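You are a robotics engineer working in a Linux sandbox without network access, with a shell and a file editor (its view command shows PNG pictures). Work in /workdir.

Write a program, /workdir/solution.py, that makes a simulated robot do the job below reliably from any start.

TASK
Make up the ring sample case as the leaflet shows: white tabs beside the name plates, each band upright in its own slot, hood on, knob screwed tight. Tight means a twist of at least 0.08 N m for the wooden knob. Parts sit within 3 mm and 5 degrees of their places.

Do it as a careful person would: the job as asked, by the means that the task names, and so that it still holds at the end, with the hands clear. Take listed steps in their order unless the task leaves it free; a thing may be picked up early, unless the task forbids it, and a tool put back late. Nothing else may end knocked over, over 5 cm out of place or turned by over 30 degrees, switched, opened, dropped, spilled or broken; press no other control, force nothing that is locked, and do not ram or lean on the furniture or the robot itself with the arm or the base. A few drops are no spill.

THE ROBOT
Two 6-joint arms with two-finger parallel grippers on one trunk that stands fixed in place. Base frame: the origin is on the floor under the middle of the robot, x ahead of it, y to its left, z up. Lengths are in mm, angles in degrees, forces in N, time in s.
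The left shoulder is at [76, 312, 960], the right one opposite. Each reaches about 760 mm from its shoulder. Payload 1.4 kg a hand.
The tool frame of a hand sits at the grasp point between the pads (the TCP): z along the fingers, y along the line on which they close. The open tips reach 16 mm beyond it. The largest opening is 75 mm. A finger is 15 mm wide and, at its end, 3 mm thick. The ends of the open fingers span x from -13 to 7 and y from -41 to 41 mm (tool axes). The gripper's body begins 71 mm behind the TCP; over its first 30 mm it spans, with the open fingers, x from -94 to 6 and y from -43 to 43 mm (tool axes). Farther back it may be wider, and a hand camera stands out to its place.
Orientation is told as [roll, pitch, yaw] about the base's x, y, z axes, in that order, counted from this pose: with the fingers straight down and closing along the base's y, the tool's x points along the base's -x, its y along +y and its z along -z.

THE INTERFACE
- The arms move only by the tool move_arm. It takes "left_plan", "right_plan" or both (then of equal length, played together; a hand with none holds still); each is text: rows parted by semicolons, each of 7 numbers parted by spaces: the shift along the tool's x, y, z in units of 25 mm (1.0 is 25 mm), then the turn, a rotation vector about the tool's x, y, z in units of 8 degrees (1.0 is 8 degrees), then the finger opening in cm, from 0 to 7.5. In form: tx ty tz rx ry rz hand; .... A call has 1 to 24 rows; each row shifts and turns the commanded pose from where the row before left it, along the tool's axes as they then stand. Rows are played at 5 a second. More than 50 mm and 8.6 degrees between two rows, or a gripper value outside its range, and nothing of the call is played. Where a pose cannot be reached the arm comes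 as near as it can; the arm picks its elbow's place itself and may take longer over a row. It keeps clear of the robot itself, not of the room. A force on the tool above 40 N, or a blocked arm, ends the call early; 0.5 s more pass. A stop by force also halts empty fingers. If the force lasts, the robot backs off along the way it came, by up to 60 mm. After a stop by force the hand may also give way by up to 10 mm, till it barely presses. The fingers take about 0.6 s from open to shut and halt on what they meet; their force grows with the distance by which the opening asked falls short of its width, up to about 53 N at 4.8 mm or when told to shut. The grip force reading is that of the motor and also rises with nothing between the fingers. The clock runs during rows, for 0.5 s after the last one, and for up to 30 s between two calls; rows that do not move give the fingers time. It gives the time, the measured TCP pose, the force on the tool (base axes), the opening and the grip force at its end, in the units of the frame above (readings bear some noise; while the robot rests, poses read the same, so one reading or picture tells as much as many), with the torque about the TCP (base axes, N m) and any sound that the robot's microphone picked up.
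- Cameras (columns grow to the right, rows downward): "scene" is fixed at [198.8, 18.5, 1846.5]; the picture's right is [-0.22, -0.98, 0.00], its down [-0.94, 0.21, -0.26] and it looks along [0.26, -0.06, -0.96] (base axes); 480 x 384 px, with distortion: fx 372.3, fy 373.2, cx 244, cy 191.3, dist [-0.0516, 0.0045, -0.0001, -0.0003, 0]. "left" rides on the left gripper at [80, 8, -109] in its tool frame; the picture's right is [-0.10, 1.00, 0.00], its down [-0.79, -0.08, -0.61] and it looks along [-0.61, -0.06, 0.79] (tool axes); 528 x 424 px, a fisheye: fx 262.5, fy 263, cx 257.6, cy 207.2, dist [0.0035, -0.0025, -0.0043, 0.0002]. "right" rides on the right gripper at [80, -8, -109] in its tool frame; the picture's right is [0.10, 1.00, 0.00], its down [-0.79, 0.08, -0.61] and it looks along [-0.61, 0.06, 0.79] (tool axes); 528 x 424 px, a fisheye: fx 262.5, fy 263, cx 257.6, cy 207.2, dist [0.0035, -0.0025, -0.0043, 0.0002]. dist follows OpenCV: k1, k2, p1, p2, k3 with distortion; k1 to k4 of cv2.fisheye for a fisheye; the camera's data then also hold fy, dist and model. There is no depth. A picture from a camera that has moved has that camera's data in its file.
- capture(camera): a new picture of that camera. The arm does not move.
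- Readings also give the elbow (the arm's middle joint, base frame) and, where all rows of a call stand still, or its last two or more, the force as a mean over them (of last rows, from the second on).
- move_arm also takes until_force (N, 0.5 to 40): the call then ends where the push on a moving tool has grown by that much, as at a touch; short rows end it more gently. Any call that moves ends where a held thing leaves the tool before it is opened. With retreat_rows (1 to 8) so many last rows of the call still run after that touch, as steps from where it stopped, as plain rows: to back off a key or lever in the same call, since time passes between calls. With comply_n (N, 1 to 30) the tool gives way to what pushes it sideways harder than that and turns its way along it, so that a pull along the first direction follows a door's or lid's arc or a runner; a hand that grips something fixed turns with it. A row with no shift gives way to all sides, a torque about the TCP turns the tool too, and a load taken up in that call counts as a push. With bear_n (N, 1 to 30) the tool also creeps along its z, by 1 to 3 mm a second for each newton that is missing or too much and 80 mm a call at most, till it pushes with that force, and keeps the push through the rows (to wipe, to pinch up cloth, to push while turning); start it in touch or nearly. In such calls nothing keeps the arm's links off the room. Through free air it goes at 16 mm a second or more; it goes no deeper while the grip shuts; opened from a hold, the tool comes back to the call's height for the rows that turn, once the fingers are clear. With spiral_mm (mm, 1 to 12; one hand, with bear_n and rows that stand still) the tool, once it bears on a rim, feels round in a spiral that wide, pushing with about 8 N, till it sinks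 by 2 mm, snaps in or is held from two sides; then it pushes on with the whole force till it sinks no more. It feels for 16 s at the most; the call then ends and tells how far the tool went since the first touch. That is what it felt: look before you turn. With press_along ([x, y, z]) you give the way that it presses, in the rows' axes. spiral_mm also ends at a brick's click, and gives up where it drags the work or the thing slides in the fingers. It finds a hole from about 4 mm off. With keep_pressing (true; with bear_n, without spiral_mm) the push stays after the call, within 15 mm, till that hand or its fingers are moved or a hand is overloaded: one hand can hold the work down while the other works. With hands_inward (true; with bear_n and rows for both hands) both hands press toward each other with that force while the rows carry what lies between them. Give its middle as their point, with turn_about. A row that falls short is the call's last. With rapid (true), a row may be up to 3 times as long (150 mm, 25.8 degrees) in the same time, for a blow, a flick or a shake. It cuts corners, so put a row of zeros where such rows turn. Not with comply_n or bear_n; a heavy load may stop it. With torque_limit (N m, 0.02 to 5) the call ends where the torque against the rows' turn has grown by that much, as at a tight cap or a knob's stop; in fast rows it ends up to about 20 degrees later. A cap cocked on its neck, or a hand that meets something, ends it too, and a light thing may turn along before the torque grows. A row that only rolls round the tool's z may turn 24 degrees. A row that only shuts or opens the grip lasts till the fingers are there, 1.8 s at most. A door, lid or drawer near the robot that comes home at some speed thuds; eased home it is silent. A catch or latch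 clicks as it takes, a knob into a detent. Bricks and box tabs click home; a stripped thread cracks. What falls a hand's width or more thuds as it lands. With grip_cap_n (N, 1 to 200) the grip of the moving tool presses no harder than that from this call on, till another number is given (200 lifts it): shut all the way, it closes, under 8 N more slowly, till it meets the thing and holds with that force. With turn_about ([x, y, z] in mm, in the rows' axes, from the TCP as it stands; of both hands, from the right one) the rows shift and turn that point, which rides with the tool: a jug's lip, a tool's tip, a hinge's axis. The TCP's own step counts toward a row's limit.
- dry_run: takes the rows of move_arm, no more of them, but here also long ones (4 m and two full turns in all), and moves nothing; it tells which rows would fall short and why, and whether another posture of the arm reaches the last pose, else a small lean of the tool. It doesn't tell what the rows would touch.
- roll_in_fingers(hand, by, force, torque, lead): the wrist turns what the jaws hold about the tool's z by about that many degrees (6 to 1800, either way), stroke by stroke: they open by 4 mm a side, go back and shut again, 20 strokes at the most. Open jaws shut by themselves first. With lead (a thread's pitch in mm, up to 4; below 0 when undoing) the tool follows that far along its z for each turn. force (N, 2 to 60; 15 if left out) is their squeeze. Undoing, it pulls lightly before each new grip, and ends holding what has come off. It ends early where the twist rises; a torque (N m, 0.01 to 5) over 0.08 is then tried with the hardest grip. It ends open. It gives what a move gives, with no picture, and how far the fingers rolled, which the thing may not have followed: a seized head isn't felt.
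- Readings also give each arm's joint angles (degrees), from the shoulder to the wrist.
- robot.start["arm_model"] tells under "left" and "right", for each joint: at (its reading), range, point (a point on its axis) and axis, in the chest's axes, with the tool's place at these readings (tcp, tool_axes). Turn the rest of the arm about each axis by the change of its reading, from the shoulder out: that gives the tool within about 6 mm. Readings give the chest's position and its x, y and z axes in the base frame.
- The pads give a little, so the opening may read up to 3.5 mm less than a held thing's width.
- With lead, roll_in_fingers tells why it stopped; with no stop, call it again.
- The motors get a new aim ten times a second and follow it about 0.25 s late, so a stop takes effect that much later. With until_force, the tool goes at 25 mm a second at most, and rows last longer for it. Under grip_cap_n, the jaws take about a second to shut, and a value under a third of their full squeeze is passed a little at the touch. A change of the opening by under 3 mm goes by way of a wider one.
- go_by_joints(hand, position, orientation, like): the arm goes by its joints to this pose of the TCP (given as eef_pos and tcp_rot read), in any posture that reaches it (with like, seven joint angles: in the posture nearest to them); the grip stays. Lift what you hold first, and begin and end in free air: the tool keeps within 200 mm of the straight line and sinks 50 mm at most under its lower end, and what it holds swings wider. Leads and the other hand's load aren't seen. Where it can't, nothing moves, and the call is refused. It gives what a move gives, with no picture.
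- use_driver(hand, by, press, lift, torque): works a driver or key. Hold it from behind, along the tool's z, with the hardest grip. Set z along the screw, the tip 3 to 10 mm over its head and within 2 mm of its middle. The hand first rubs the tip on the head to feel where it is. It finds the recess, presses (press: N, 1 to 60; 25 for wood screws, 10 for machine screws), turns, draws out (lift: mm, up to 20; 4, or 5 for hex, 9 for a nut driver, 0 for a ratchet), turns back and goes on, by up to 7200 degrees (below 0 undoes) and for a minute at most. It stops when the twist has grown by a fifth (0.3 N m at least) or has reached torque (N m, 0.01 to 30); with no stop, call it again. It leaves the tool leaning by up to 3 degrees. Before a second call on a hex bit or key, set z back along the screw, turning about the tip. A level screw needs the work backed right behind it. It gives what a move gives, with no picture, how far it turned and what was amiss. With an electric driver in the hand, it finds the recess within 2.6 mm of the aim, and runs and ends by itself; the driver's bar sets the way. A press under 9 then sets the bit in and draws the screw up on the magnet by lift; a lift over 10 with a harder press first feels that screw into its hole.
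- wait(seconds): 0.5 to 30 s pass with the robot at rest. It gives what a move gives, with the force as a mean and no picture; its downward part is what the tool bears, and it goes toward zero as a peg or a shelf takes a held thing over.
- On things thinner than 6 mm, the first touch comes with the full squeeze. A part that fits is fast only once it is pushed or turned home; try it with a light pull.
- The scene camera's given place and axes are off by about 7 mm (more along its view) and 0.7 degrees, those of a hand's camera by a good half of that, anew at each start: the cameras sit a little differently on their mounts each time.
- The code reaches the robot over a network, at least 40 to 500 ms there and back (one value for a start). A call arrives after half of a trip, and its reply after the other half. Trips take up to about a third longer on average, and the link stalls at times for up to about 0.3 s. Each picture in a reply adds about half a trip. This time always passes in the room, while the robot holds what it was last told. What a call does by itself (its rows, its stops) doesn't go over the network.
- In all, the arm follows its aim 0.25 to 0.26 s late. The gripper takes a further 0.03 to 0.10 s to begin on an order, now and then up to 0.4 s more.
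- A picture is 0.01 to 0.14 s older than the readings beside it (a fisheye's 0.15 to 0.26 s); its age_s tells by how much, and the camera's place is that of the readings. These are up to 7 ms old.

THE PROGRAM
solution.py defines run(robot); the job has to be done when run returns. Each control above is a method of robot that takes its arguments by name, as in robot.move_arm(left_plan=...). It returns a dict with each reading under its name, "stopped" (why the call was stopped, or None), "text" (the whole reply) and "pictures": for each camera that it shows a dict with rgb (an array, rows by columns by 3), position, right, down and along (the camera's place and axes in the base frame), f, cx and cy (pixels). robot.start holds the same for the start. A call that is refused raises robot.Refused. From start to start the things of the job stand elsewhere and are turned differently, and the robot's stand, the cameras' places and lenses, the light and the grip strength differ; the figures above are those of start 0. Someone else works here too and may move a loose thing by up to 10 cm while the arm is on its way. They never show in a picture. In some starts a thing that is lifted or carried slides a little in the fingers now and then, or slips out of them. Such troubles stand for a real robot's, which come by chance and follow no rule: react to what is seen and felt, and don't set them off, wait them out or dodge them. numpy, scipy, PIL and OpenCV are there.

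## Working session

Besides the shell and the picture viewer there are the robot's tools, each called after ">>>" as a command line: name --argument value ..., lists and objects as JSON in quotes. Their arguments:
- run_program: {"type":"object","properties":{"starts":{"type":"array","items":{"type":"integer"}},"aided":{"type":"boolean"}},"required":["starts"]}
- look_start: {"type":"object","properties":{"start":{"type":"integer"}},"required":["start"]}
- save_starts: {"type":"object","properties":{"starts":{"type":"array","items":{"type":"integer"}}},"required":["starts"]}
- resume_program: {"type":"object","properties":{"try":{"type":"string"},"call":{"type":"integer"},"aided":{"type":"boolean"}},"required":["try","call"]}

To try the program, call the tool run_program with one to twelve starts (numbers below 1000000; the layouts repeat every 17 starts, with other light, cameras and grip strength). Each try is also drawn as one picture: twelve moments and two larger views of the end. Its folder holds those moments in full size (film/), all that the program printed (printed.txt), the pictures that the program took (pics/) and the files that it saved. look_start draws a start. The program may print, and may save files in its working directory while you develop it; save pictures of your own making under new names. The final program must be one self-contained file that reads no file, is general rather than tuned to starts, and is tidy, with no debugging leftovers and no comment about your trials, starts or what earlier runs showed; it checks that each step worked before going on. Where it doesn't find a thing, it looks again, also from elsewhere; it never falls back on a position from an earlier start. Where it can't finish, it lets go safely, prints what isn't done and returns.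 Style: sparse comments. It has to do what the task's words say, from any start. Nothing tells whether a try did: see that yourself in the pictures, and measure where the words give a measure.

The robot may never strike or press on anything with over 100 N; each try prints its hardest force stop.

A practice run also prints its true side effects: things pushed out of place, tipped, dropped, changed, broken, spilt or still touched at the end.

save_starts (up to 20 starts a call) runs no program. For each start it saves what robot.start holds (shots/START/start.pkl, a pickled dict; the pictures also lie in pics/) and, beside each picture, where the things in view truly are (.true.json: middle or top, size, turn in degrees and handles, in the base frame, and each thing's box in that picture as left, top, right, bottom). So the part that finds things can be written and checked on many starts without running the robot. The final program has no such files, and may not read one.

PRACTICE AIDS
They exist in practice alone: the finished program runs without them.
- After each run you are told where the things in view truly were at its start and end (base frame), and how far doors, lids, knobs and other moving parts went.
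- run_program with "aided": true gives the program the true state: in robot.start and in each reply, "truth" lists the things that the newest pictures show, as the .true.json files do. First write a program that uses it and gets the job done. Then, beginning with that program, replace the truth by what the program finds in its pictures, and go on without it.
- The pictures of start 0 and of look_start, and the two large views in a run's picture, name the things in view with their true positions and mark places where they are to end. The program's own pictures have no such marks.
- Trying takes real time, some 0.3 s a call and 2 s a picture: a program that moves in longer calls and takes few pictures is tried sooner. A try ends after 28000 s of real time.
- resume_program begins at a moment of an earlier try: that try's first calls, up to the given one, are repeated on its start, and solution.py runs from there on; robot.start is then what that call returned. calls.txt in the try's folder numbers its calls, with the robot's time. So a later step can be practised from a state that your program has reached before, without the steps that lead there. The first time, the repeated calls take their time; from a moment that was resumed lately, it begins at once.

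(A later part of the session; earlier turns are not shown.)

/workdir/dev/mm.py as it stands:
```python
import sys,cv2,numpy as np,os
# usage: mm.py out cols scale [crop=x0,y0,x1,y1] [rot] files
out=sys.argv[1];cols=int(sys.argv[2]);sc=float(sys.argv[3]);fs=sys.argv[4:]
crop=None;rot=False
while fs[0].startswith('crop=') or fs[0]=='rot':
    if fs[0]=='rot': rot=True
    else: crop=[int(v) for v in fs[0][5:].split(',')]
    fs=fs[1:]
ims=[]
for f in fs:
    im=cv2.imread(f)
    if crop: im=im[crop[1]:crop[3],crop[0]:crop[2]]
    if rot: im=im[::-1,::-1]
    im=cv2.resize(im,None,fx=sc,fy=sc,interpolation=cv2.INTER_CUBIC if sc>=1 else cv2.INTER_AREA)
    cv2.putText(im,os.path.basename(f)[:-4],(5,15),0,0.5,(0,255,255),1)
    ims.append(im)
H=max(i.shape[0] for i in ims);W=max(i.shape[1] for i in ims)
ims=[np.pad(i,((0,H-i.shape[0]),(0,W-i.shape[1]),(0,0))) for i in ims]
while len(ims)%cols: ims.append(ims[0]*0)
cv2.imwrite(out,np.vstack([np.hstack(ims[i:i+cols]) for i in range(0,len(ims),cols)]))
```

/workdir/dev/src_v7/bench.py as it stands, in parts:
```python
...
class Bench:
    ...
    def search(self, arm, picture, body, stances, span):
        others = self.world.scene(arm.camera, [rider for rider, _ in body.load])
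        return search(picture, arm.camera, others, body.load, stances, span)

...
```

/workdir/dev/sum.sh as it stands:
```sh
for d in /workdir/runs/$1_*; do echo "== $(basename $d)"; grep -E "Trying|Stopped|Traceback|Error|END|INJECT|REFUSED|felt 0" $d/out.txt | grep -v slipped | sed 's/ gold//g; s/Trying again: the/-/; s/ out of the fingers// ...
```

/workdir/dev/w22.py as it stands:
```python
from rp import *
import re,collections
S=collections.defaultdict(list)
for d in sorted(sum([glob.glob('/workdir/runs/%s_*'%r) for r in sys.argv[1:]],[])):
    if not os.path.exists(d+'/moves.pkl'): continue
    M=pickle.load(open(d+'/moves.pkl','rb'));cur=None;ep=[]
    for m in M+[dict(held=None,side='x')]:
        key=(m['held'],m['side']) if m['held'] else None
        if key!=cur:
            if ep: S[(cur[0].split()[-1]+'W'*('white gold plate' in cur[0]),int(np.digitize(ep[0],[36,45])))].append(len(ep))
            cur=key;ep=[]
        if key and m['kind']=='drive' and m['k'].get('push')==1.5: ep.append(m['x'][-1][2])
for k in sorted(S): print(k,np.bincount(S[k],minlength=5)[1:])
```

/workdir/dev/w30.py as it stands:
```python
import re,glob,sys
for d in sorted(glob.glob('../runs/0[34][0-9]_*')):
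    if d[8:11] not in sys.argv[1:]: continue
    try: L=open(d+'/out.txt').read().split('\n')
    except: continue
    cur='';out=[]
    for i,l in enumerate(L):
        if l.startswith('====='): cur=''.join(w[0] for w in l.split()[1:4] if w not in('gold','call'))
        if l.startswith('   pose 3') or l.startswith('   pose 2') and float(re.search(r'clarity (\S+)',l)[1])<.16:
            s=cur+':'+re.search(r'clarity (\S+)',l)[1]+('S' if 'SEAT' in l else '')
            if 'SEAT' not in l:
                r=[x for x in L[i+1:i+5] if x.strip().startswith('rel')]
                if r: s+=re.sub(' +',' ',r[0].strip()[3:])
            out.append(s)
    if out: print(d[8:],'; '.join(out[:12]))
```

>>> run_program --starts '[182,183,184,185,187,188,189,190,191,192,193,194]'

```text
start 182: the program ran to its end; ended at 1701 s after 994 calls; force stops 0; side effects: none; picture: runs/044_start182/film.png
truly, at the start (base frame, mm): wooden case base middle [440.0, -23.0, 750.0], turned 164.0 degrees; blue velvet bar middle [331.0, 240.0, 750.0], turned -90.0 degrees; rose gold name plate middle [479.0, -332.0, 760.0], turned -124.0 degrees; narrow rose gold band middle [400.0, 241.0, 756.0], turned -96.0 degrees; medium rose gold band middle [490.0, 290.0, 756.0], turned -96.0 degrees; wide rose gold band middle [436.0, 179.0, 756.0], turned -96.0 degrees; red velvet bar middle [259.0, 176.0, 750.0], turned 95.0 degrees; yellow gold name plate middle [533.0, -253.0, 760.0], turned -124.0 degrees; narrow yellow gold band middle [478.0, 174.0, 756.0], turned -96.0 degrees; medium yellow gold band middle [442.0, 236.0, 756.0], turned -96.0 degrees; wide yellow gold band middle [406.0, 298.0, 756.0], turned -96.0 degrees; green velvet bar middle [250.0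, 31.0, 750.0], turned -85.0 degrees; white gold name plate middle [506.0, -292.0, 760.0], turned -124.0 degrees; narrow white gold band middle [448.0, 294.0, 756.0], turned -96.0 degrees; medium white gold band middle [395.0, 183.0, 756.0], turned -96.0 degrees; wide white gold band middle [484.0, 232.0, 756.0], turned -96.0 degrees
truly, at the end (base frame, mm): wooden case base middle [440.0, -23.0, 750.0], turned 164.0 degrees; blue velvet bar middle [435.0, 28.0, 762.0], turned 164.0 degrees; rose gold name plate middle [516.0, 5.0, 766.0], turned 164.0 degrees; narrow rose gold band middle [474.0, 17.0, 774.0], turned -106.0 degrees; medium rose gold band middle [434.0, 28.0, 774.0], turned -106.0 degrees; wide rose gold band middle [397.0, 40.0, 774.0], turned 74.0 degrees; red velvet bar middle [421.0, -17.0, 762.0], turned 163.0 degrees; yellow gold name plate middle [503.0, -42.0, 766.0], turned 164.0 degrees; narrow yellow gold band middle [460.0, -27.0, 773.0], turned -107.0 degrees; medium yellow gold band middle [421.0, -16.0, 774.0], turned -107.0 degrees; wide yellow gold band middle [383.0, -6.0, 774.0], turned -107.0 degrees; green velvet bar middle [408.0, -62.0, 762.0], turned 164.0 degrees; white gold name plate middle [489.0, -86.0, 766.0], turned 164.0 degrees; narrow white gold band middle [447.0, -72.0, 774.0], turned -107.0 degrees; medium white gold band middle [408.0, -62.0, 774.0], turned -106.0 degrees; wide white gold band middle [370.0, -51.0, 774.0], turned -106.0 degrees

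start 183: the program ran to its end; ended at 1628 s after 833 calls; force stops 0; side effects: none; picture: runs/044_start183/film.png
truly, at the start (base frame, mm): wooden case base middle [438.0, -14.0, 750.0], turned -89.0 degrees; blue velvet bar middle [376.0, 375.0, 750.0], turned 10.0 degrees; rose gold name plate middle [459.0, -357.0, 760.0], turned -105.0 degrees; narrow rose gold band middle [440.0, 192.0, 756.0], turned -87.0 degrees; medium rose gold band middle [522.0, 254.0, 756.0], turned -87.0 degrees; wide rose gold band middle [485.0, 136.0, 756.0], turned -87.0 degrees; red velvet bar middle [275.0, 245.0, 750.0], turned 156.0 degrees; yellow gold name plate middle [484.0, -264.0, 760.0], turned -105.0 degrees; medium yellow gold band middle [482.0, 194.0, 756.0], turned -87.0 degrees; wide yellow gold band middle [438.0, 250.0, 756.0], turned -87.0 degrees; green velvet bar middle [378.0, 209.0, 750.0], turned -95.0 degrees; white gold name plate middle [472.0, -310.0, 760.0], turned -105.0 degrees; narrow white gold band middle [480.0, 252.0, 756.0], turned -87.0 degrees; medium white gold band middle [443.0, 134.0, 756.0], turned -87.0 degrees; wide white gold band middle [524.0, 196.0, 756.0], turned -87.0 degrees; clear hood middle [338.0, -255.0, 768.0], turned -89.0 degrees
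truly, at the end (base frame, mm): wooden case base middle [439.0, -14.0, 750.0], turned -89.0 degrees; blue velvet bar middle [392.0, -33.0, 762.0], turned -89.0 degrees; rose gold name plate middle [390.0, 51.0, 766.0], turned -89.0 degrees; narrow rose gold band middle [392.0, 7.0, 773.0], turned 1.0 degrees; medium rose gold band middle [392.0, -33.0, 774.0], turned 1.0 degrees; wide rose gold band middle [393.0, -73.0, 773.0], turned 1.0 degrees; red velvet bar middle [439.0, -33.0, 762.0], turned -89.0 degrees; yellow gold name plate middle [437.0, 51.0, 766.0], turned -89.0 degrees; narrow yellow gold band middle [437.0, 7.0, 774.0], turned 2.0 degrees; medium yellow gold band middle [440.0, -33.0, 773.0], turned 1.0 degrees; wide yellow gold band middle [439.0, -73.0, 774.0], turned 1.0 degrees; green velvet bar middle [486.0, -32.0, 762.0], turned -89.0 degrees; white gold name plate middle [484.0, 52.0, 766.0], turned -89.0 degrees; narrow white gold band middle [484.0, 8.0, 774.0], turned 1.0 degrees; medium white gold band middle [487.0, -33.0, 773.0], turned 1.0 degrees; wide white gold band middle [486.0, -72.0, 774.0], turned 1.0 degrees

start 184: the program ran to its end; ended at 1533 s after 844 calls; force stops 0; side effects: none; picture: runs/044_start184/film.png
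truly, at the start (base frame, mm): wooden case base middle [401.0, -3.0, 750.0], turned -180.0 degrees; blue velvet bar middle [258.0, 62.0, 750.0], turned 88.0 degrees; rose gold name plate middle [480.0, -310.0, 760.0], turned -86.0 degrees; narrow rose gold band middle [415.0, 236.0, 756.0], turned -92.0 degrees; medium rose gold band middle [501.0, 290.0, 756.0], turned -92.0 degrees; wide rose gold band middle [455.0, 176.0, 756.0], turned -92.0 degrees; red velvet bar middle [249.0, 348.0, 750.0], turned -176.0 degrees; yellow gold name plate middle [472.0, -215.0, 760.0], turned -86.0 degrees; narrow yellow gold band middle [497.0, 174.0, 756.0], turned -92.0 degrees; medium yellow gold band middle [457.0, 234.0, 756.0], turned -92.0 degrees; wide yellow gold band middle [417.0, 294.0, 756.0], turned -92.0 degrees; green velvet bar middle [317.0, 241.0, 750.0], turned -90.0 degrees; white gold name plate middle [476.0, -262.0, 760.0], turned -86.0 degrees; narrow white gold band middle [459.0, 292.0, 756.0], turned -92.0 degrees; medium white gold band middle [413.0, 178.0, 756.0], turned -92.0 degrees; wide white gold band middle [499.0, 232.0, 756.0], turned -92.0 degrees
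truly, at the end (base frame, mm): wooden case base middle [402.0, -3.0, 750.0], turned -180.0 degrees; blue velvet bar middle [382.0, 45.0, 762.0], turned -180.0 degrees; rose gold name plate middle [466.0, 44.0, 766.0], turned -180.0 degrees; narrow rose gold band middle [421.0, 45.0, 773.0], turned -90.0 degrees; medium rose gold band middle [382.0, 46.0, 773.0], turned -90.0 degrees; wide rose gold band middle [342.0, 45.0, 774.0], turned -90.0 degrees; red velvet bar middle [382.0, -2.0, 762.0], turned -180.0 degrees; yellow gold name plate middle [466.0, -3.0, 766.0], turned 180.0 degrees; narrow yellow gold band middle [422.0, -1.0, 773.0], turned -90.0 degrees; medium yellow gold band middle [382.0, -2.0, 774.0], turned -90.0 degrees; wide yellow gold band middle [341.0, -1.0, 773.0], turned -90.0 degrees; green velvet bar middle [382.0, -49.0, 762.0], turned 180.0 degrees; white gold name plate middle [466.0, -50.0, 766.0], turned -180.0 degrees; narrow white gold band middle [422.0, -50.0, 774.0], turned -90.0 degrees; medium white gold band middle [382.0, -50.0, 773.0], turned -90.0 degrees; wide white gold band middle [342.0, -48.0, 773.0], turned -90.0 degrees

start 185: the program ran to its end; ended at 1471 s after 734 calls; force stops 0; side effects: none; picture: runs/044_start185/film.png
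truly, at the start (base frame, mm): wooden case base middle [359.0, -68.0, 750.0], turned 146.0 degrees; blue velvet bar middle [523.0, -73.0, 750.0], turned 89.0 degrees; rose gold name plate middle [490.0, -411.0, 760.0], turned -117.0 degrees; narrow rose gold band middle [454.0, 176.0, 756.0], turned -92.0 degrees; medium rose gold band middle [540.0, 230.0, 756.0], turned -92.0 degrees; wide rose gold band middle [493.0, 116.0, 756.0], turned -92.0 degrees; red velvet bar middle [304.0, 259.0, 750.0], turned 167.0 degrees; yellow gold name plate middle [534.0, -326.0, 760.0], turned -117.0 degrees; medium yellow gold band middle [496.0, 174.0, 756.0], turned -92.0 degrees; wide yellow gold band middle [456.0, 234.0, 756.0], turned -92.0 degrees; green velvet bar middle [379.0, 140.0, 750.0], turned -94.0 degrees; white gold name plate middle [512.0, -368.0, 760.0], turned -117.0 degrees; medium white gold band middle [451.0, 118.0, 756.0], turned -92.0 degrees; wide white gold band middle [538.0, 173.0, 756.0], turned -92.0 degrees; clear hood middle [339.0, -305.0, 768.0], turned -90.0 degrees; wooden knob middle [459.0, -261.0, 752.0], turned -80.0 degrees
truly, at the end (base frame, mm): wooden case base middle [359.0, -68.0, 750.0], turned 146.0 degrees; blue velvet bar middle [369.0, -18.0, 762.0], turned 146.0 degrees; rose gold name plate middle [440.0, -66.0, 766.0], turned -35.0 degrees; narrow rose gold band middle [403.0, -40.0, 774.0], turned 56.0 degrees; medium rose gold band middle [370.0, -17.0, 773.0], turned 56.0 degrees; wide rose gold band middle [337.0, 5.0, 774.0], turned 56.0 degrees; red velvet bar middle [343.0, -56.0, 762.0], turned 145.0 degrees; yellow gold name plate middle [413.0, -105.0, 766.0], turned 145.0 degrees; narrow yellow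 gold band middle [376.0, -78.0, 774.0], turned -124.0 degrees; medium yellow gold band middle [344.0, -55.0, 773.0], turned -125.0 degrees; wide yellow gold band middle [310.0, -33.0, 774.0], turned -125.0 degrees; green velvet bar middle [317.0, -95.0, 762.0], turned 145.0 degrees; white gold name plate middle [386.0, -144.0, 766.0], turned 145.0 degrees; narrow white gold band middle [350.0, -117.0, 774.0], turned 56.0 degrees; medium white gold band middle [317.0, -94.0, 773.0], turned -124.0 degrees; wide white gold band middle [284.0, -72.0, 774.0], turned -125.0 degrees

start 187: the program ran to its end; ended at 1974 s after 943 calls; force stops 0; side effects: none; picture: runs/044_start187/film.png
truly, at the start (base frame, mm): wooden case base middle [467.0, 6.0, 750.0], turned -86.0 degrees; blue velvet bar middle [401.0, 269.0, 750.0], turned -102.0 degrees; rose gold name plate middle [579.0, -316.0, 760.0], turned -91.0 degrees; medium rose gold band middle [601.0, 366.0, 756.0], turned -100.0 degrees; wide rose gold band middle [539.0, 259.0, 756.0], turned -100.0 degrees; red velvet bar middle [342.0, 375.0, 750.0], turned -89.0 degrees; yellow gold name plate middle [581.0, -220.0, 760.0], turned -91.0 degrees; medium yellow gold band middle [550.0, 316.0, 756.0], turned -100.0 degrees; wide yellow gold band middle [518.0, 380.0, 756.0], turned -100.0 degrees; green velvet bar middle [750.0, 341.0, 750.0], turned 106.0 degrees; white gold name plate middle [580.0, -268.0, 760.0], turned -91.0 degrees; medium white gold band middle [498.0, 266.0, 756.0], turned -100.0 degrees; wide white gold band middle [591.0, 309.0, 756.0], turned -100.0 degrees; clear hood middle [430.0, -240.0, 768.0], turned -104.0 degrees; wooden knob middle [560.0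, -156.0, 752.0], turned -70.0 degrees; slotted strip middle [580.0, -268.0, 747.0], turned -91.0 degrees
truly, at the end (base frame, mm): wooden case base middle [467.0, 6.0, 750.0], turned -86.0 degrees; blue velvet bar middle [420.0, -15.0, 762.0], turned -87.0 degrees; rose gold name plate middle [416.0, 68.0, 766.0], turned -87.0 degrees; narrow rose gold band middle [418.0, 25.0, 773.0], turned 3.0 degrees; medium rose gold band middle [420.0, -15.0, 774.0], turned 3.0 degrees; wide rose gold band middle [422.0, -55.0, 774.0], turned 3.0 degrees; red velvet bar middle [468.0, -13.0, 762.0], turned -87.0 degrees; yellow gold name plate middle [463.0, 71.0, 766.0], turned -87.0 degrees; narrow yellow gold band middle [465.0, 27.0, 774.0], turned 4.0 degrees; medium yellow gold band middle [467.0, -13.0, 774.0], turned 3.0 degrees; wide yellow gold band middle [470.0, -53.0, 774.0], turned -177.0 degrees; green velvet bar middle [515.0, -9.0, 762.0], turned -87.0 degrees; white gold name plate middle [510.0, 74.0, 766.0], turned -86.0 degrees; narrow white gold band middle [513.0, 31.0, 774.0], turned 3.0 degrees; medium white gold band middle [514.0, -10.0, 774.0], turned 3.0 degrees; wide white gold band middle [516.0, -49.0, 773.0], turned 3.0 degrees

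start 188: the program ran to its end; ended at 1666 s after 816 calls; force stops 0; side effects: none; picture: runs/044_start188/film.png
truly, at the start (base frame, mm): wooden case base middle [486.0, -14.0, 750.0], turned -80.0 degrees; blue velvet bar middle [372.0, 229.0, 750.0], turned 73.0 degrees; rose gold name plate middle [571.0, -374.0, 760.0], turned -86.0 degrees; narrow rose gold band middle [493.0, 200.0, 756.0], turned -89.0 degrees; medium rose gold band middle [576.0, 259.0, 756.0], turned -89.0 degrees; wide rose gold band middle [536.0, 143.0, 756.0], turned -89.0 degrees; red velvet bar middle [279.0, 161.0, 750.0], turned 90.0 degrees; yellow gold name plate middle [565.0, -278.0, 760.0], turned -86.0 degrees; narrow yellow gold band middle [578.0, 143.0, 756.0], turned -89.0 degrees; medium yellow gold band middle [535.0, 201.0, 756.0], turned -89.0 degrees; wide yellow gold band middle [492.0, 258.0, 756.0], turned -89.0 degrees; green velvet bar middle [714.0, 243.0, 750.0], turned 136.0 degrees; white gold name plate middle [568.0, -326.0, 760.0], turned -86.0 degrees; narrow white gold band middle [534.0, 259.0, 756.0], turned -89.0 degrees; medium white gold band middle [494.0, 142.0, 756.0], turned -89.0 degrees; wide white gold band middle [577.0, 201.0, 756.0], turned -89.0 degrees
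truly, at the end (base frame, mm): wooden case base middle [445.0, -58.0, 750.0], turned -81.0 degrees; blue velvet bar middle [401.0, -84.0, 762.0], turned -81.0 degrees; rose gold name plate middle [388.0, -2.0, 766.0], turned -81.0 degrees; narrow rose gold band middle [395.0, -44.0, 774.0], turned 9.0 degrees; medium rose gold band middle [400.0, -84.0, 773.0], turned -171.0 degrees; wide rose gold band middle [406.0, -124.0, 773.0], turned 9.0 degrees; red velvet bar middle [447.0, -77.0, 762.0], turned -81.0 degrees; yellow gold name plate middle [434.0, 5.0, 766.0], turned -81.0 degrees; narrow yellow gold band middle [440.0, -38.0, 773.0], turned -171.0 degrees; medium yellow gold band middle [447.0, -77.0, 774.0], turned 9.0 degrees; wide yellow gold band middle [454.0, -116.0, 773.0], turned 9.0 degrees; green velvet bar middle [495.0, -69.0, 762.0], turned -81.0 degrees; white gold name plate middle [480.0, 13.0, 766.0], turned 99.0 degrees; narrow white gold band middle [488.0, -29.0, 773.0], turned 8.0 degrees; medium white gold band middle [496.0, -69.0, 773.0], turned 9.0 degrees; wide white gold band middle [501.0, -108.0, 774.0], turned -171.0 degrees

start 189: the program ran to its end; ended at 1470 s after 806 calls; force stops 0; side effects: none; picture: runs/044_start189/film.png
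truly, at the start (base frame, mm): wooden case base middle [279.0, 8.0, 750.0], turned 178.0 degrees; blue velvet bar middle [244.0, 193.0, 750.0], turned -86.0 degrees; rose gold name plate middle [450.0, -237.0, 760.0], turned -74.0 degrees; narrow rose gold band middle [406.0, 245.0, 756.0], turned -96.0 degrees; medium rose gold band middle [496.0, 294.0, 756.0], turned -96.0 degrees; wide rose gold band middle [442.0, 183.0, 756.0], turned -96.0 degrees; red velvet bar middle [299.0, 351.0, 750.0], turned -77.0 degrees; yellow gold name plate middle [424.0, -145.0, 760.0], turned -74.0 degrees; medium yellow gold band middle [448.0, 241.0, 756.0], turned -96.0 degrees; wide yellow gold band middle [412.0, 303.0, 756.0], turned -96.0 degrees; green velvet bar middle [323.0, 176.0, 750.0], turned -89.0 degrees; white gold name plate middle [437.0, -191.0, 760.0], turned -74.0 degrees; medium white gold band middle [400.0, 188.0, 756.0], turned -96.0 degrees; wide white gold band middle [490.0, 236.0, 756.0], turned -96.0 degrees; clear hood middle [264.0, -227.0, 768.0], turned -82.0 degrees; wooden knob middle [453.0, -20.0, 752.0], turned -72.0 degrees
truly, at the end (base frame, mm): wooden case base middle [279.0, 9.0, 750.0], turned 178.0 degrees; blue velvet bar middle [262.0, 56.0, 762.0], turned 178.0 degrees; rose gold name plate middle [345.0, 53.0, 766.0], turned -2.0 degrees; narrow rose gold band middle [301.0, 54.0, 774.0], turned -92.0 degrees; medium rose gold band middle [261.0, 55.0, 774.0], turned -92.0 degrees; wide rose gold band middle [222.0, 56.0, 774.0], turned -92.0 degrees; red velvet bar middle [259.0, 9.0, 762.0], turned 178.0 degrees; yellow gold name plate middle [343.0, 6.0, 766.0], turned -2.0 degrees; narrow yellow gold band middle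 [299.0, 6.0, 773.0], turned -92.0 degrees; medium yellow gold band middle [259.0, 9.0, 774.0], turned -92.0 degrees; wide yellow gold band middle [219.0, 9.0, 774.0], turned -92.0 degrees; green velvet bar middle [257.0, -37.0, 762.0], turned 178.0 degrees; white gold name plate middle [342.0, -40.0, 766.0], turned -2.0 degrees; narrow white gold band middle [297.0, -40.0, 773.0], turned -92.0 degrees; medium white gold band middle [258.0, -38.0, 774.0], turned -92.0 degrees; wide white gold band middle [217.0, -36.0, 774.0], turned -93.0 degrees

start 190: the program ran to its end; ended at 2227 s after 1094 calls; force stops 0; side effects: none; picture: runs/044_start190/film.png
truly, at the start (base frame, mm): wooden case base middle [498.0, -17.0, 750.0], turned 1.0 degrees; blue velvet bar middle [489.0, 358.0, 750.0], turned 4.0 degrees; rose gold name plate middle [548.0, -378.0, 760.0], turned -95.0 degrees; medium rose gold band middle [602.0, 256.0, 756.0], turned -94.0 degrees; wide rose gold band middle [551.0, 144.0, 756.0], turned -94.0 degrees; red velvet bar middle [366.0, 266.0, 750.0], turned 24.0 degrees; yellow gold name plate middle [557.0, -282.0, 760.0], turned -95.0 degrees; medium yellow gold band middle [556.0, 202.0, 756.0], turned -94.0 degrees; wide yellow gold band middle [518.0, 263.0, 756.0], turned -94.0 degrees; green velvet bar middle [325.0, 147.0, 750.0], turned 37.0 degrees; white gold name plate middle [553.0, -330.0, 760.0], turned -95.0 degrees; medium white gold band middle [509.0, 147.0, 756.0], turned -94.0 degrees; wide white gold band middle [598.0, 199.0, 756.0], turned -94.0 degrees; clear hood middle [387.0, -234.0, 768.0], turned 160.0 degrees; wooden knob middle [568.0, -140.0, 752.0], turned 89.0 degrees;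 slotted strip middle [553.0, -330.0, 747.0], turned -95.0 degrees
truly, at the end (base frame, mm): wooden case base middle [499.0, -18.0, 750.0], turned 0.0 degrees; blue velvet bar middle [517.0, -66.0, 762.0], turned 0.0 degrees; rose gold name plate middle [433.0, -66.0, 766.0], turned -180.0 degrees; narrow rose gold band middle [478.0, -65.0, 774.0], turned -90.0 degrees; medium rose gold band middle [518.0, -65.0, 774.0], turned 90.0 degrees; wide rose gold band middle [558.0, -65.0, 774.0], turned 90.0 degrees; red velvet bar middle [517.0, -19.0, 762.0], turned 0.0 degrees; yellow gold name plate middle [433.0, -19.0, 766.0], turned 0.0 degrees; narrow yellow gold band middle [477.0, -20.0, 774.0], turned 90.0 degrees; medium yellow gold band middle [517.0, -19.0, 774.0], turned 91.0 degrees; wide yellow gold band middle [557.0, -19.0, 774.0], turned -90.0 degrees; green velvet bar middle [517.0, 29.0, 762.0], turned 0.0 degrees; white gold name plate middle [433.0, 28.0, 766.0], turned -180.0 degrees; narrow white gold band middle [476.0, 28.0, 774.0], turned 90.0 degrees; medium white gold band middle [516.0, 30.0, 773.0], turned -90.0 degrees; wide white gold band middle [557.0, 30.0, 774.0], turned 91.0 degrees

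start 191: the program ran to its end; ended at 2152 s after 1115 calls; force stops 0; side effects: none; picture: runs/044_start191/film.png
truly, at the start (base frame, mm): wooden case base middle [474.0, 16.0, 750.0], turned 180.0 degrees; blue velvet bar middle [435.0, 196.0, 750.0], turned 100.0 degrees; rose gold name plate middle [565.0, -328.0, 760.0], turned -118.0 degrees; medium rose gold band middle [646.0, 285.0, 756.0], turned -106.0 degrees; wide rose gold band middle [574.0, 184.0, 756.0], turned -106.0 degrees; red velvet bar middle [356.0, 223.0, 750.0], turned 90.0 degrees; yellow gold name plate middle [611.0, -244.0, 760.0], turned -118.0 degrees; medium yellow gold band middle [590.0, 240.0, 756.0], turned -106.0 degrees; wide yellow gold band middle [565.0, 308.0, 756.0], turned -106.0 degrees; green velvet bar middle [397.0, 423.0, 750.0], turned 24.0 degrees; white gold name plate middle [588.0, -286.0, 760.0], turned -118.0 degrees; medium white gold band middle [534.0, 196.0, 756.0], turned -106.0 degrees; wide white gold band middle [630.0, 229.0, 756.0], turned -106.0 degrees; clear hood middle [435.0, -312.0, 768.0], turned 83.0 degrees; wooden knob middle [434.0, -163.0, 752.0], turned 112.0 degrees; slotted strip middle [588.0, -286.0, 747.0], turned -118.0 degrees
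truly, at the end (base frame, mm): wooden case base middle [474.0, 16.0, 750.0], turned 179.0 degrees; blue velvet bar middle [455.0, 64.0, 762.0], turned 179.0 degrees; rose gold name plate middle [540.0, 63.0, 766.0], turned 180.0 degrees; medium rose gold band middle [455.0, 65.0, 773.0], turned -91.0 degrees; wide rose gold band middle [415.0, 63.0, 774.0], turned -91.0 degrees; red velvet bar middle [456.0, 16.0, 762.0], turned 179.0 degrees; yellow gold name plate middle [539.0, 15.0, 766.0], turned 180.0 degrees; narrow yellow gold band middle [495.0, 16.0, 773.0], turned -91.0 degrees; medium yellow gold band middle [456.0, 15.0, 773.0], turned -91.0 degrees; wide yellow gold band middle [416.0, 15.0, 773.0], turned -91.0 degrees; green velvet bar middle [454.0, -31.0, 762.0], turned 179.0 degrees; white gold name plate middle [539.0, -31.0, 766.0], turned 180.0 degrees; narrow white gold band middle [494.0, -33.0, 773.0], turned -91.0 degrees; medium white gold band middle [454.0, -33.0, 774.0], turned -91.0 degrees; wide white gold band middle [414.0, -32.0, 774.0], turned -91.0 degrees; clear hood middle [475.0, 16.0, 780.0], turned -1.0 degrees

start 192: the program ran to its end; ended at 1607 s after 769 calls; force stops 0; side effects: none; picture: runs/044_start192/film.png
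truly, at the start (base frame, mm): wooden case base middle [351.0, 24.0, 750.0], turned 156.0 degrees; blue velvet bar middle [296.0, 236.0, 750.0], turned -84.0 degrees; rose gold name plate middle [562.0, -208.0, 760.0], turned -86.0 degrees; narrow rose gold band middle [455.0, 241.0, 756.0], turned -87.0 degrees; medium rose gold band middle [536.0, 303.0, 756.0], turned -87.0 degrees; wide rose gold band middle [500.0, 185.0, 756.0], turned -87.0 degrees; red velvet bar middle [544.0, 377.0, 750.0], turned 165.0 degrees; yellow gold name plate middle [555.0, -112.0, 760.0], turned -86.0 degrees; medium yellow gold band middle [497.0, 243.0, 756.0], turned -87.0 degrees; wide yellow gold band middle [452.0, 299.0, 756.0], turned -87.0 degrees; green velvet bar middle [390.0, 296.0, 750.0], turned -79.0 degrees; white gold name plate middle [559.0, -160.0, 760.0], turned -86.0 degrees; narrow white gold band middle [494.0, 301.0, 756.0], turned -87.0 degrees; medium white gold band middle [458.0, 183.0, 756.0], turned -87.0 degrees; wide white gold band middle [539.0, 245.0, 756.0], turned -87.0 degrees; clear hood middle [305.0, -229.0, 768.0], turned 69.0 degrees
truly, at the end (base frame, mm): wooden case base middle [351.0, 24.0, 750.0], turned 155.0 degrees; blue velvet bar middle [353.0, 74.0, 762.0], turned 155.0 degrees; rose gold name plate middle [430.0, 39.0, 766.0], turned -25.0 degrees; narrow rose gold band middle [389.0, 58.0, 773.0], turned 66.0 degrees; medium rose gold band middle [353.0, 74.0, 774.0], turned 65.0 degrees; wide rose gold band middle [317.0, 92.0, 774.0], turned 65.0 degrees; red velvet bar middle [334.0, 32.0, 762.0], turned 155.0 degrees; yellow gold name plate middle [411.0, -1.0, 766.0], turned -25.0 degrees; narrow yellow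 gold band middle [370.0, 16.0, 773.0], turned -115.0 degrees; medium yellow gold band middle [333.0, 32.0, 774.0], turned -114.0 degrees; wide yellow gold band middle [297.0, 50.0, 774.0], turned -115.0 degrees; green velvet bar middle [314.0, -11.0, 762.0], turned 155.0 degrees; white gold name plate middle [390.0, -46.0, 766.0], turned -25.0 degrees; narrow white gold band middle [350.0, -27.0, 774.0], turned -115.0 degrees; medium white gold band middle [314.0, -11.0, 774.0], turned -115.0 degrees; wide white gold band middle [278.0, 7.0, 773.0], turned -115.0 degrees

start 193: the program ran to its end; ended at 1586 s after 768 calls; force stops 0; side effects: none; picture: runs/044_start193/film.png
truly, at the start (base frame, mm): wooden case base middle [360.0, 136.0, 750.0], turned 178.0 degrees; blue velvet bar middle [295.0, 299.0, 750.0], turned -48.0 degrees; rose gold name plate middle [498.0, -161.0, 760.0], turned -77.0 degrees; narrow rose gold band middle [420.0, 382.0, 756.0], turned -88.0 degrees; medium rose gold band middle [501.0, 443.0, 756.0], turned -88.0 degrees; wide rose gold band middle [464.0, 326.0, 756.0], turned -88.0 degrees; red velvet bar middle [251.0, 445.0, 750.0], turned -123.0 degrees; yellow gold name plate middle [477.0, -68.0, 760.0], turned -77.0 degrees; medium yellow gold band middle [462.0, 384.0, 756.0], turned -88.0 degrees; wide yellow gold band middle [417.0, 440.0, 756.0], turned -88.0 degrees; green velvet bar middle [411.0, 538.0, 750.0], turned 162.0 degrees; white gold name plate middle [488.0, -114.0, 760.0], turned -77.0 degrees; narrow white gold band middle [459.0, 442.0, 756.0], turned -88.0 degrees; medium white gold band middle [422.0, 324.0, 756.0], turned -88.0 degrees; wide white gold band middle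 [504.0, 385.0, 756.0], turned -88.0 degrees; clear hood middle [303.0, -139.0, 768.0], turned -81.0 degrees
truly, at the end (base frame, mm): wooden case base middle [361.0, 136.0, 750.0], turned 178.0 degrees; blue velvet bar middle [343.0, 183.0, 762.0], turned 178.0 degrees; rose gold name plate middle [428.0, 181.0, 766.0], turned 178.0 degrees; narrow rose gold band middle [383.0, 182.0, 774.0], turned -92.0 degrees; medium rose gold band middle [343.0, 184.0, 773.0], turned 88.0 degrees; wide rose gold band middle [303.0, 185.0, 774.0], turned -91.0 degrees; red velvet bar middle [342.0, 136.0, 762.0], turned 178.0 degrees; yellow gold name plate middle [426.0, 134.0, 766.0], turned -1.0 degrees; narrow yellow gold band middle [382.0, 134.0, 773.0], turned -92.0 degrees; medium yellow gold band middle [342.0, 135.0, 774.0], turned -92.0 degrees; wide yellow gold band middle [302.0, 137.0, 774.0], turned 88.0 degrees; green velvet bar middle [341.0, 90.0, 762.0], turned 178.0 degrees; white gold name plate middle [424.0, 87.0, 766.0], turned 178.0 degrees; narrow white gold band middle [382.0, 88.0, 773.0], turned 88.0 degrees; medium white gold band middle [342.0, 91.0, 773.0], turned -92.0 degrees; wide white gold band middle [302.0, 92.0, 774.0], turned -92.0 degrees
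truly, parts that move: mailer left inner wall turns from 90 (shut) to 0 (open) degrees: 0 at the start, 0 to 0 on the way, 0 at the end; mailer left outer wall turns from 90 (shut) to 0 (open) degrees: -0 at the start, -0 to -0 on the way, -0 at the end

start 194: the program ran to its end; ended at 1484 s after 805 calls; force stops 0; side effects: none; picture: runs/044_start194/film.png
truly, at the start (base frame, mm): wooden case base middle [306.0, 49.0, 750.0], turned -102.0 degrees; blue velvet bar middle [275.0, 284.0, 750.0], turned -106.0 degrees; rose gold name plate middle [501.0, -268.0, 760.0], turned -73.0 degrees; narrow rose gold band middle [381.0, 268.0, 756.0], turned -80.0 degrees; medium rose gold band middle [454.0, 340.0, 756.0], turned -80.0 degrees; wide rose gold band middle [432.0, 219.0, 756.0], turned -80.0 degrees; red velvet bar middle [198.0, 277.0, 750.0], turned 83.0 degrees; yellow gold name plate middle [473.0, -176.0, 760.0], turned -73.0 degrees; medium yellow gold band middle [422.0, 276.0, 756.0], turned -80.0 degrees; wide yellow gold band middle [371.0, 326.0, 756.0], turned -80.0 degrees; green velvet bar middle [248.0, 389.0, 750.0], turned 3.0 degrees; white gold name plate middle [487.0, -222.0, 760.0], turned -73.0 degrees; narrow white gold band middle [412.0, 333.0, 756.0], turned -80.0 degrees; medium white gold band middle [391.0, 211.0, 756.0], turned -80.0 degrees; wide white gold band middle [464.0, 283.0, 756.0], turned -80.0 degrees; clear hood middle [278.0, -222.0, 768.0], turned -75.0 degrees
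truly, at the end (base frame, mm): wooden case base middle [306.0, 49.0, 750.0], turned -102.0 degrees; blue velvet bar middle [255.0, 41.0, 762.0], turned -102.0 degrees; rose gold name plate middle [273.0, 122.0, 766.0], turned 78.0 degrees; narrow rose gold band middle [265.0, 80.0, 774.0], turned -12.0 degrees; medium rose gold band middle [255.0, 41.0, 774.0], turned -12.0 degrees; wide rose gold band middle [248.0, 2.0, 773.0], turned -12.0 degrees; red velvet bar middle [302.0, 31.0, 762.0], turned -102.0 degrees; yellow gold name plate middle [320.0, 112.0, 766.0], turned 78.0 degrees; medium yellow gold band middle [303.0, 31.0, 773.0], turned -12.0 degrees; wide yellow gold band middle [293.0, -8.0, 774.0], turned -12.0 degrees; green velvet bar middle [347.0, 21.0, 762.0], turned -102.0 degrees; white gold name plate middle [366.0, 102.0, 766.0], turned 78.0 degrees; narrow white gold band middle [355.0, 60.0, 773.0], turned -12.0 degrees; medium white gold band middle [348.0, 21.0, 774.0], turned -12.0 degrees; wide white gold band middle [340.0, -18.0, 774.0], turned -12.0 degrees; clear hood middle [306.0, 49.0, 780.0], turned 77.0 degrees
truly, parts that move: mailer left inner wall turns from 90 (shut) to 0 (open) degrees: 0 at the start, 0 to 0 on the way, 0 at the end; mailer left wall top turns from 90 (shut) to 0 (open) degrees: 0 at the start, 0 to 0 on the way, 0 at the end; mailer left outer wall turns from 90 (shut) to 0 (open) degrees: -0 at the start, -0 to -0 on the way, -0 at the end; mailer left lid wing turns from 90 (shut) to 0 (open) degrees: 0 at the start, 0 to 0 on the way, 0 at the end
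```

```bash
cd /workdir/dev; sh sum.sh 044 500; for d in ../runs/044_*; do echo "$(basename $d) slips: $(grep slipped $d/out.txt | sed 's/Trying again: the//; s/ slipped.*//' | tr '\n' ',') twist: $(grep '^   felt' $d/out.txt | awk '{print $2}' | tr '\n' ' ') strokes $(grep -c stroke $d/out.txt)"; done; python w22.py 044; python w30.py 044; grep -n "seek base" ../runs/044_start188/out.txt; ls ../runs/044_start182/film
```

```text
== 044_start182
felt 0.375;felt 0.393;END 994 cpu 125;

== 044_start183
felt 0.073;felt 0.230;felt 0.220;END 833 cpu 106;

== 044_start184
felt 0.090;felt 0.333;felt 0.370;END 844 cpu 120;

== 044_start185
felt 0.095;felt 0.325;felt 0.328;END 734 cpu 66;

== 044_start187
felt 0.282;felt 0.275;END 943 cpu 121;

== 044_start188
- base was not where it had been;felt 0.088;2    felt 0.370;END 816 cpu 95;

== 044_start189
felt 0.307;felt 0.395;END 806 cpu 109;

== 044_start190
- fingers felt 5.6 mm instead of the wide white band;felt 0.227;felt 0.222;END 1094 cpu 139;

== 044_start191
felt 0.363;felt 0.427;END 1115 cpu 202;

== 044_start192
felt 0.095;felt 0.363;felt 0.387;END 769 cpu 101;

== 044_start193
felt 0.310;felt 0.273;END 768 cpu 106;

== 044_start194
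felt 0.083;felt 0.165;felt 0.168;2    felt 0.283;END 805 cpu 87;

044_start182 slips:  wide rose gold band, twist: 0.375 0.393  strokes 13
044_start183 slips:  twist: 0.073 0.230 0.220  strokes 14
044_start184 slips:  green bar, twist: 0.090 0.333 0.370  strokes 14
044_start185 slips:  twist: 0.095 0.325 0.328  strokes 14
044_start187 slips:  twist: 0.282 0.275  strokes 14
044_start188 slips:  twist: 0.088 0.370 0.370  strokes 14
044_start189 slips:  red bar, twist: 0.307 0.395  strokes 13
044_start190 slips:  twist: 0.227 0.222  strokes 17
044_start191 slips:  twist: 0.363 0.427  strokes 14
044_start192 slips:  blue bar, hood, twist: 0.095 0.363 0.387  strokes 14
044_start193 slips:  twist: 0.310 0.273  strokes 13
044_start194 slips:  twist: 0.083 0.165 0.168 0.283 0.283  strokes 18
('band', 0) [3 2 0 0]
('band', 1) [3 0 0 0]
('band', 2) [101   0   0   0]
('bar', 0) [1 0 0 0]
('bar', 1) [3 0 0 0]
('bar', 2) [33  0  0  0]
('hood', 0) [2 0 0 0]
('hood', 2) [11  0  0  0]
('knob', 2) [10  2  0  0]
('plate', 0) [1 0 0 0]
('plate', 2) [22  1  0  0  1]
('plateW', 1) [1 0 0 0]
('plateW', 2) [11  0  0  0]
044_start182 wr:0.65; mr:0.50S; nr:0.45S; ny:0.43S; mw:0.40S; nr:0.45S
044_start183 wy:0.53S; ny:0.50S; mw:0.33S
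044_start184 gb:0.77; ny:0.48S; mw:0.49; nw:0.36S; h5:0.35 [-0.4 -1.5 4.1 2.8 0.2 -0.2]
044_start187 gb:0.94; wr:0.55S; mr:0.51S; my:0.51S
044_start188 mr:0.49S; ny:0.40S
044_start189 rb:0.88; wy:0.60S; mw:0.38S; nw:0.33S
044_start190 rb:0.80 [-1.4 4.9 4.7 14.3 1.9 -1.1]; wr:0.48S; nr:0.50S; wy:0.52S; my:0.53S; ny:0.43S; nw:0.40S
044_start191 wr:0.53S; nr:0.45S; my:0.48S; ny:0.60; ny:0.59; ny:0.67; ny:0.41S; ww:0.51; ww:0.52S; mw:0.44 [-1.1 -0.2 1.2 5.4 -1.3 4.3]; nr:0.42S
044_start192 bb:0.82; mw:0.40S; h5:0.38
044_start193 mr:0.56S; wy:0.55S; ww:0.49S; nw:0.32S
2:   seek base False -> [503.1 -23.8]
30:   seek base [493.8 -11.1] -> [450.7 -55.4]
00_0s.png
01_57s.png
02_110s.png
03_159s.png
04_255s.png
05_392s.png
06_600s.png
07_783s.png
08_965s.png
09_1132s.png
10_1399s.png
11_1701s.png
```

```bash
cd /workdir/dev; python mm.py a.png 4 0.42 crop=100,0,960,620 $(for d in ../runs/044_*; do ls $d/o*.jpg | tail -1; done); sed -n 20,34p ../runs/044_start188/out.txt | cut -c1-150
```

```text
 look 50 l corr [ 0.1  0.7 -0.4] rack:0.36 gbar:0.50
   grip 29.6 20.8 q [  2.1  78.3  33.3  38.  -26.2 -38.3]
  stop [416. 144. 740.] up [0. 0. 1.] rpy [  0.  -40.9  50. ]
 look 56 l corr [-0.2 -1.1  0.7] base:0.66 rbar:0.85 gbar:0.42 held [ 0.1 -0.1 -0.2  0.1 -0.1  0.3] gap 29.6
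 look 58 l corr [ 0.3 -0.2  0.2] base:0.44 rbar:0.69 gbar:0.39 held [-0.  -0.2  0.   0.2  0.2  0.4] gap 29.6
 look 65 l corr [0.4 0.  0.9] base:0.57 gbar:0.58 rbar:0.80
  plan right w 30 direct at [416.3 145.8 750.9] rpy [ -0.1 -35.   50.2] lean -15.3 room 10.5 cpu 0
 look 70 r corr [ 1.7  0.5 -1.4] base:0.03 rack:0.34 gbar:0.59 rbar:0.85 bbar:0.83
 look 74 r corr [ 1.5 -1.1  0.7] base:0.04 gbar:0.59 rbar:0.85 bbar:0.72
   grip 29.6 22.8 q [50.7 55.  77.2 13.9  0.4 -2.3]
   seek base [493.8 -11.1] -> [450.7 -55.4]
 look 80 r corr [ 1.1 -0.6  2.5] base:0.84 gbar:0.61 held [-1.7 -0.1 -0.8 -0.   0.2  0.1] gap 29.6
Trying again: the base was not where it had been
 look 83 r corr [ 1.2 -1.9  1.4] base:0.77 gbar:0.66 held [-2.  -0.1 -0.9 -0.   0.3  0.1] gap 29.6
 look 85 r corr [ 0.2 -0.5 -0.3] base:0.73 knob:0.74 gbar:0.64 held [-1.9 -0.1 -0.8 -0.1  0.3  0.1] gap 29.6
```

View /workdir/dev/a.png

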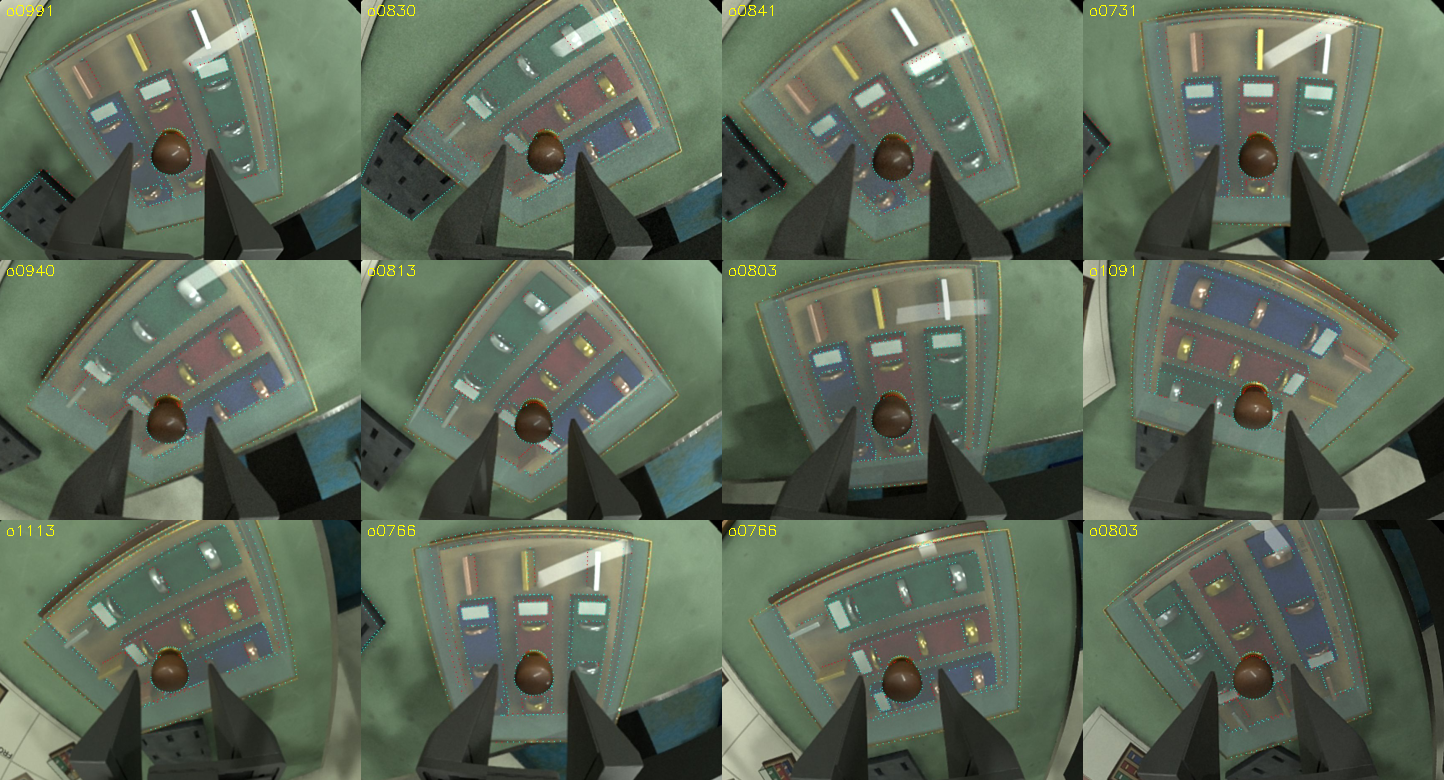

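```bash
cd /workdir/dev; awk '/===== narrow yellow/{f=1} /===== narrow white/{f=0} f' ../runs/044_start191/out.txt | grep "=====\|plan\|pose\|stop\|grip\|enc1\|Trying" | sed 's/  */ /g; s/q \[.*//' | cut -c1-130; echo; awk '/===== medium white/{f=1} /===== narrow white/{f=0} f' ../runs/044_start191/out.txt | grep -B3 -A1 "pose 2" | cut -c1-170; python - <<'E'
import glob,re
for d in sorted(glob.glob('../runs/044_*')):
    L=[l for l in open(d+'/out.txt') if l.startswith('=====') and 'call' in l or l.startswith('END')]
    c=[int(re.search(r'(call|END) (\d+)',l)[2]) for l in L]
    print(d[-3:],' '.join('%s@%d:%d'%(''.join(w[0] for w in l[6:l.index(' call')].split() if w!='gold'),a,b-a) for l,a,b in zip(L,c,c[1:]) if b-a>75))
E
```

```text
===== narrow yellow gold band call 490 t 862 cpu 73
 plan left w 21 DETOUR at [615.1 173.3 756. ] rpy [ -0. -33. -15.6] lean -12.7 room -0.0 cpu 1
 grip 19.8 11.0 
 stop [464. 152. 750.5] up [0. 0. 1.] rpy [ -0. -33.2 -2. ]
 pose 2 [484.4 148. 741.5] up [0. 1. 0.] clarity 0.62 
 pose 3 [484.6 148.1 741.5] up [0. 1. 0.] clarity 0.60 
 plan left w 21 DETOUR at [484.6 148.1 741.5] rpy [ -0. -53. 2.8] lean -53.2 room 0.0 cpu 5
 grip 19.8 9.2 
 stop [424. 152. 750.5] up [-0. 0. -1.] rpy [-0. 37.5 68. ]
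 pose 2 [437.3 159.7 741.5] up [0. 1. 0.] clarity 0.61 
 pose 3 [437.6 159.7 741.5] up [0. 1. 0.] clarity 0.59 
 plan left w 21 DETOUR at [437.6 159.7 741.5] rpy [ 0. -53. 46.7] lean -32.8 room 0.0 cpu 5
 grip 19.8 12.0 
 stop [400. 152. 750.5] up [-1. 0. -0.3] rpy [ 0. 36.9 68. ]
 pose 2 [399.5 152.2 750.7] up [0. 0. 1.] clarity 0.77 
 pose 3 [399.2 152.2 750.5] up [0. 0. 1.] clarity 0.67 
 plan left w 3.0 direct at [399.2 152.2 750.5] rpy [ 0. 0. -21.8] lean -21.1 room 12.0 cpu 0
 grip 2.9 16.0 
 enc1 [-0.3 -1.5 1.2 -0.5 -0. 0.1]
 enc1 [-1.6 -0.5 1.5 -0.1 -0.1 0.3]
 pose 2 [494.6 14.2 774.7] up [-0.2 -0. 1. ] clarity 0.48 SEAT
 pose 3 [494.4 14.2 774.7] up [-0.2 -0. 1. ] clarity 0.41 SEAT
===== wide white gold band call 619 t 1152 cpu 132
 plan left w 21 DETOUR at [630.7 229.3 756. ] rpy [ -0. -33. -15.6] lean -11.4 room -0.0 cpu 1
 grip 19.8 10.2 
 stop [472. 152. 750.5] up [0. 0. 1.] rpy [ 0. -32.9 -16. ]
 pose 2 [475.5 150.9 750.4] up [ 0. 0. -1.] clarity 0.57 
 pose 3 [475.7 152.3 750.4] up [0. 0. 1.] clarity 0.51 
 plan left w 8.0 direct at [475.7 152.3 750.4] rpy [ 0. 0. -107.9] lean -18.6 room 11.9 cpu 0
 grip 7.7 29.2 
 enc1 [ 1.5 -0.8 5.4 -0.1 -0. -0.1]
 enc1 [ 1.2 -1.2 0.4 -0.1 0. -0.2]
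 pose 2 [413. -33.9 774.5] up [0.1 0. 1. ] clarity 0.55 SEAT
 pose 3 [412.8 -33.8 774.4] up [0.1 0. 1. ] clarity 0.52 SEAT
===== medium white gold band call 694 t 1303 cpu 158
 plan left w 5.5 direct at [533.9 195.3 756. ] rpy [ -0. -0. -105.7] lean -9.4 room 3.5 cpu 0
 grip 5.4 16.8 
 enc1 [-0.1 -1.1 6.6 0. 0.4 -0.1]
 enc1 [ 0.9 -1.3 -2.3 -0. 0.1 -0.1]
 pose 2 [453.4 -32.4 774.3] up [0.3 0. 0.9] clarity 0.36 SEAT
 pose 3 [453.3 -30.9 775.5] up [-0.8 0.1 -0.6] clarity 0.44 
 plan right w 5.5 direct at [453.3 -30.9 775.5] rpy [-6.7 1.9 94.5] lean -9.3 room 3.0 cpu 0
 grip 5.1 17.3 
 enc1 [ 1.5 -0.7 2.2 -0.3 -0.2 0. ]
 enc1 [ 0.9 -0.4 -1.1 -0.1 -0.2 -0.1]

     rel [ 0.  0.  0. -0. -0.  0.]
 look 732 l corr [ 0.6 -0.5  1. ] base:0.76 gbar:0.51 rbar:0.42 bbar:0.64 knob:0.61
 look 736 l corr [-0.1 -0.9  0.1] base:0.55 gbar:0.60 rbar:0.61 bbar:0.62 knob:0.69
   pose 2 [453.4 -32.4 774.3] up [0.3 0.  0.9] clarity 0.36 SEAT
 look 739 l corr [-0.4 -0.1 -0.1] base:0.88 gbar:0.60 rbar:0.19 bbar:0.29 knob:0.63
182 yp@171:205 b@839:155
183 b@665:168
184 h@559:82 b@671:173
185 b@570:164
187 gb@43:84 nyb@490:77 b@757:186
188 b@652:164
189 b@664:142
190 rb@74:76 mrb@365:82 b@851:243
191 nyb@490:129 mwb@694:89 b@917:198
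192 b@609:160
193 b@612:156
194 b@600:205
```

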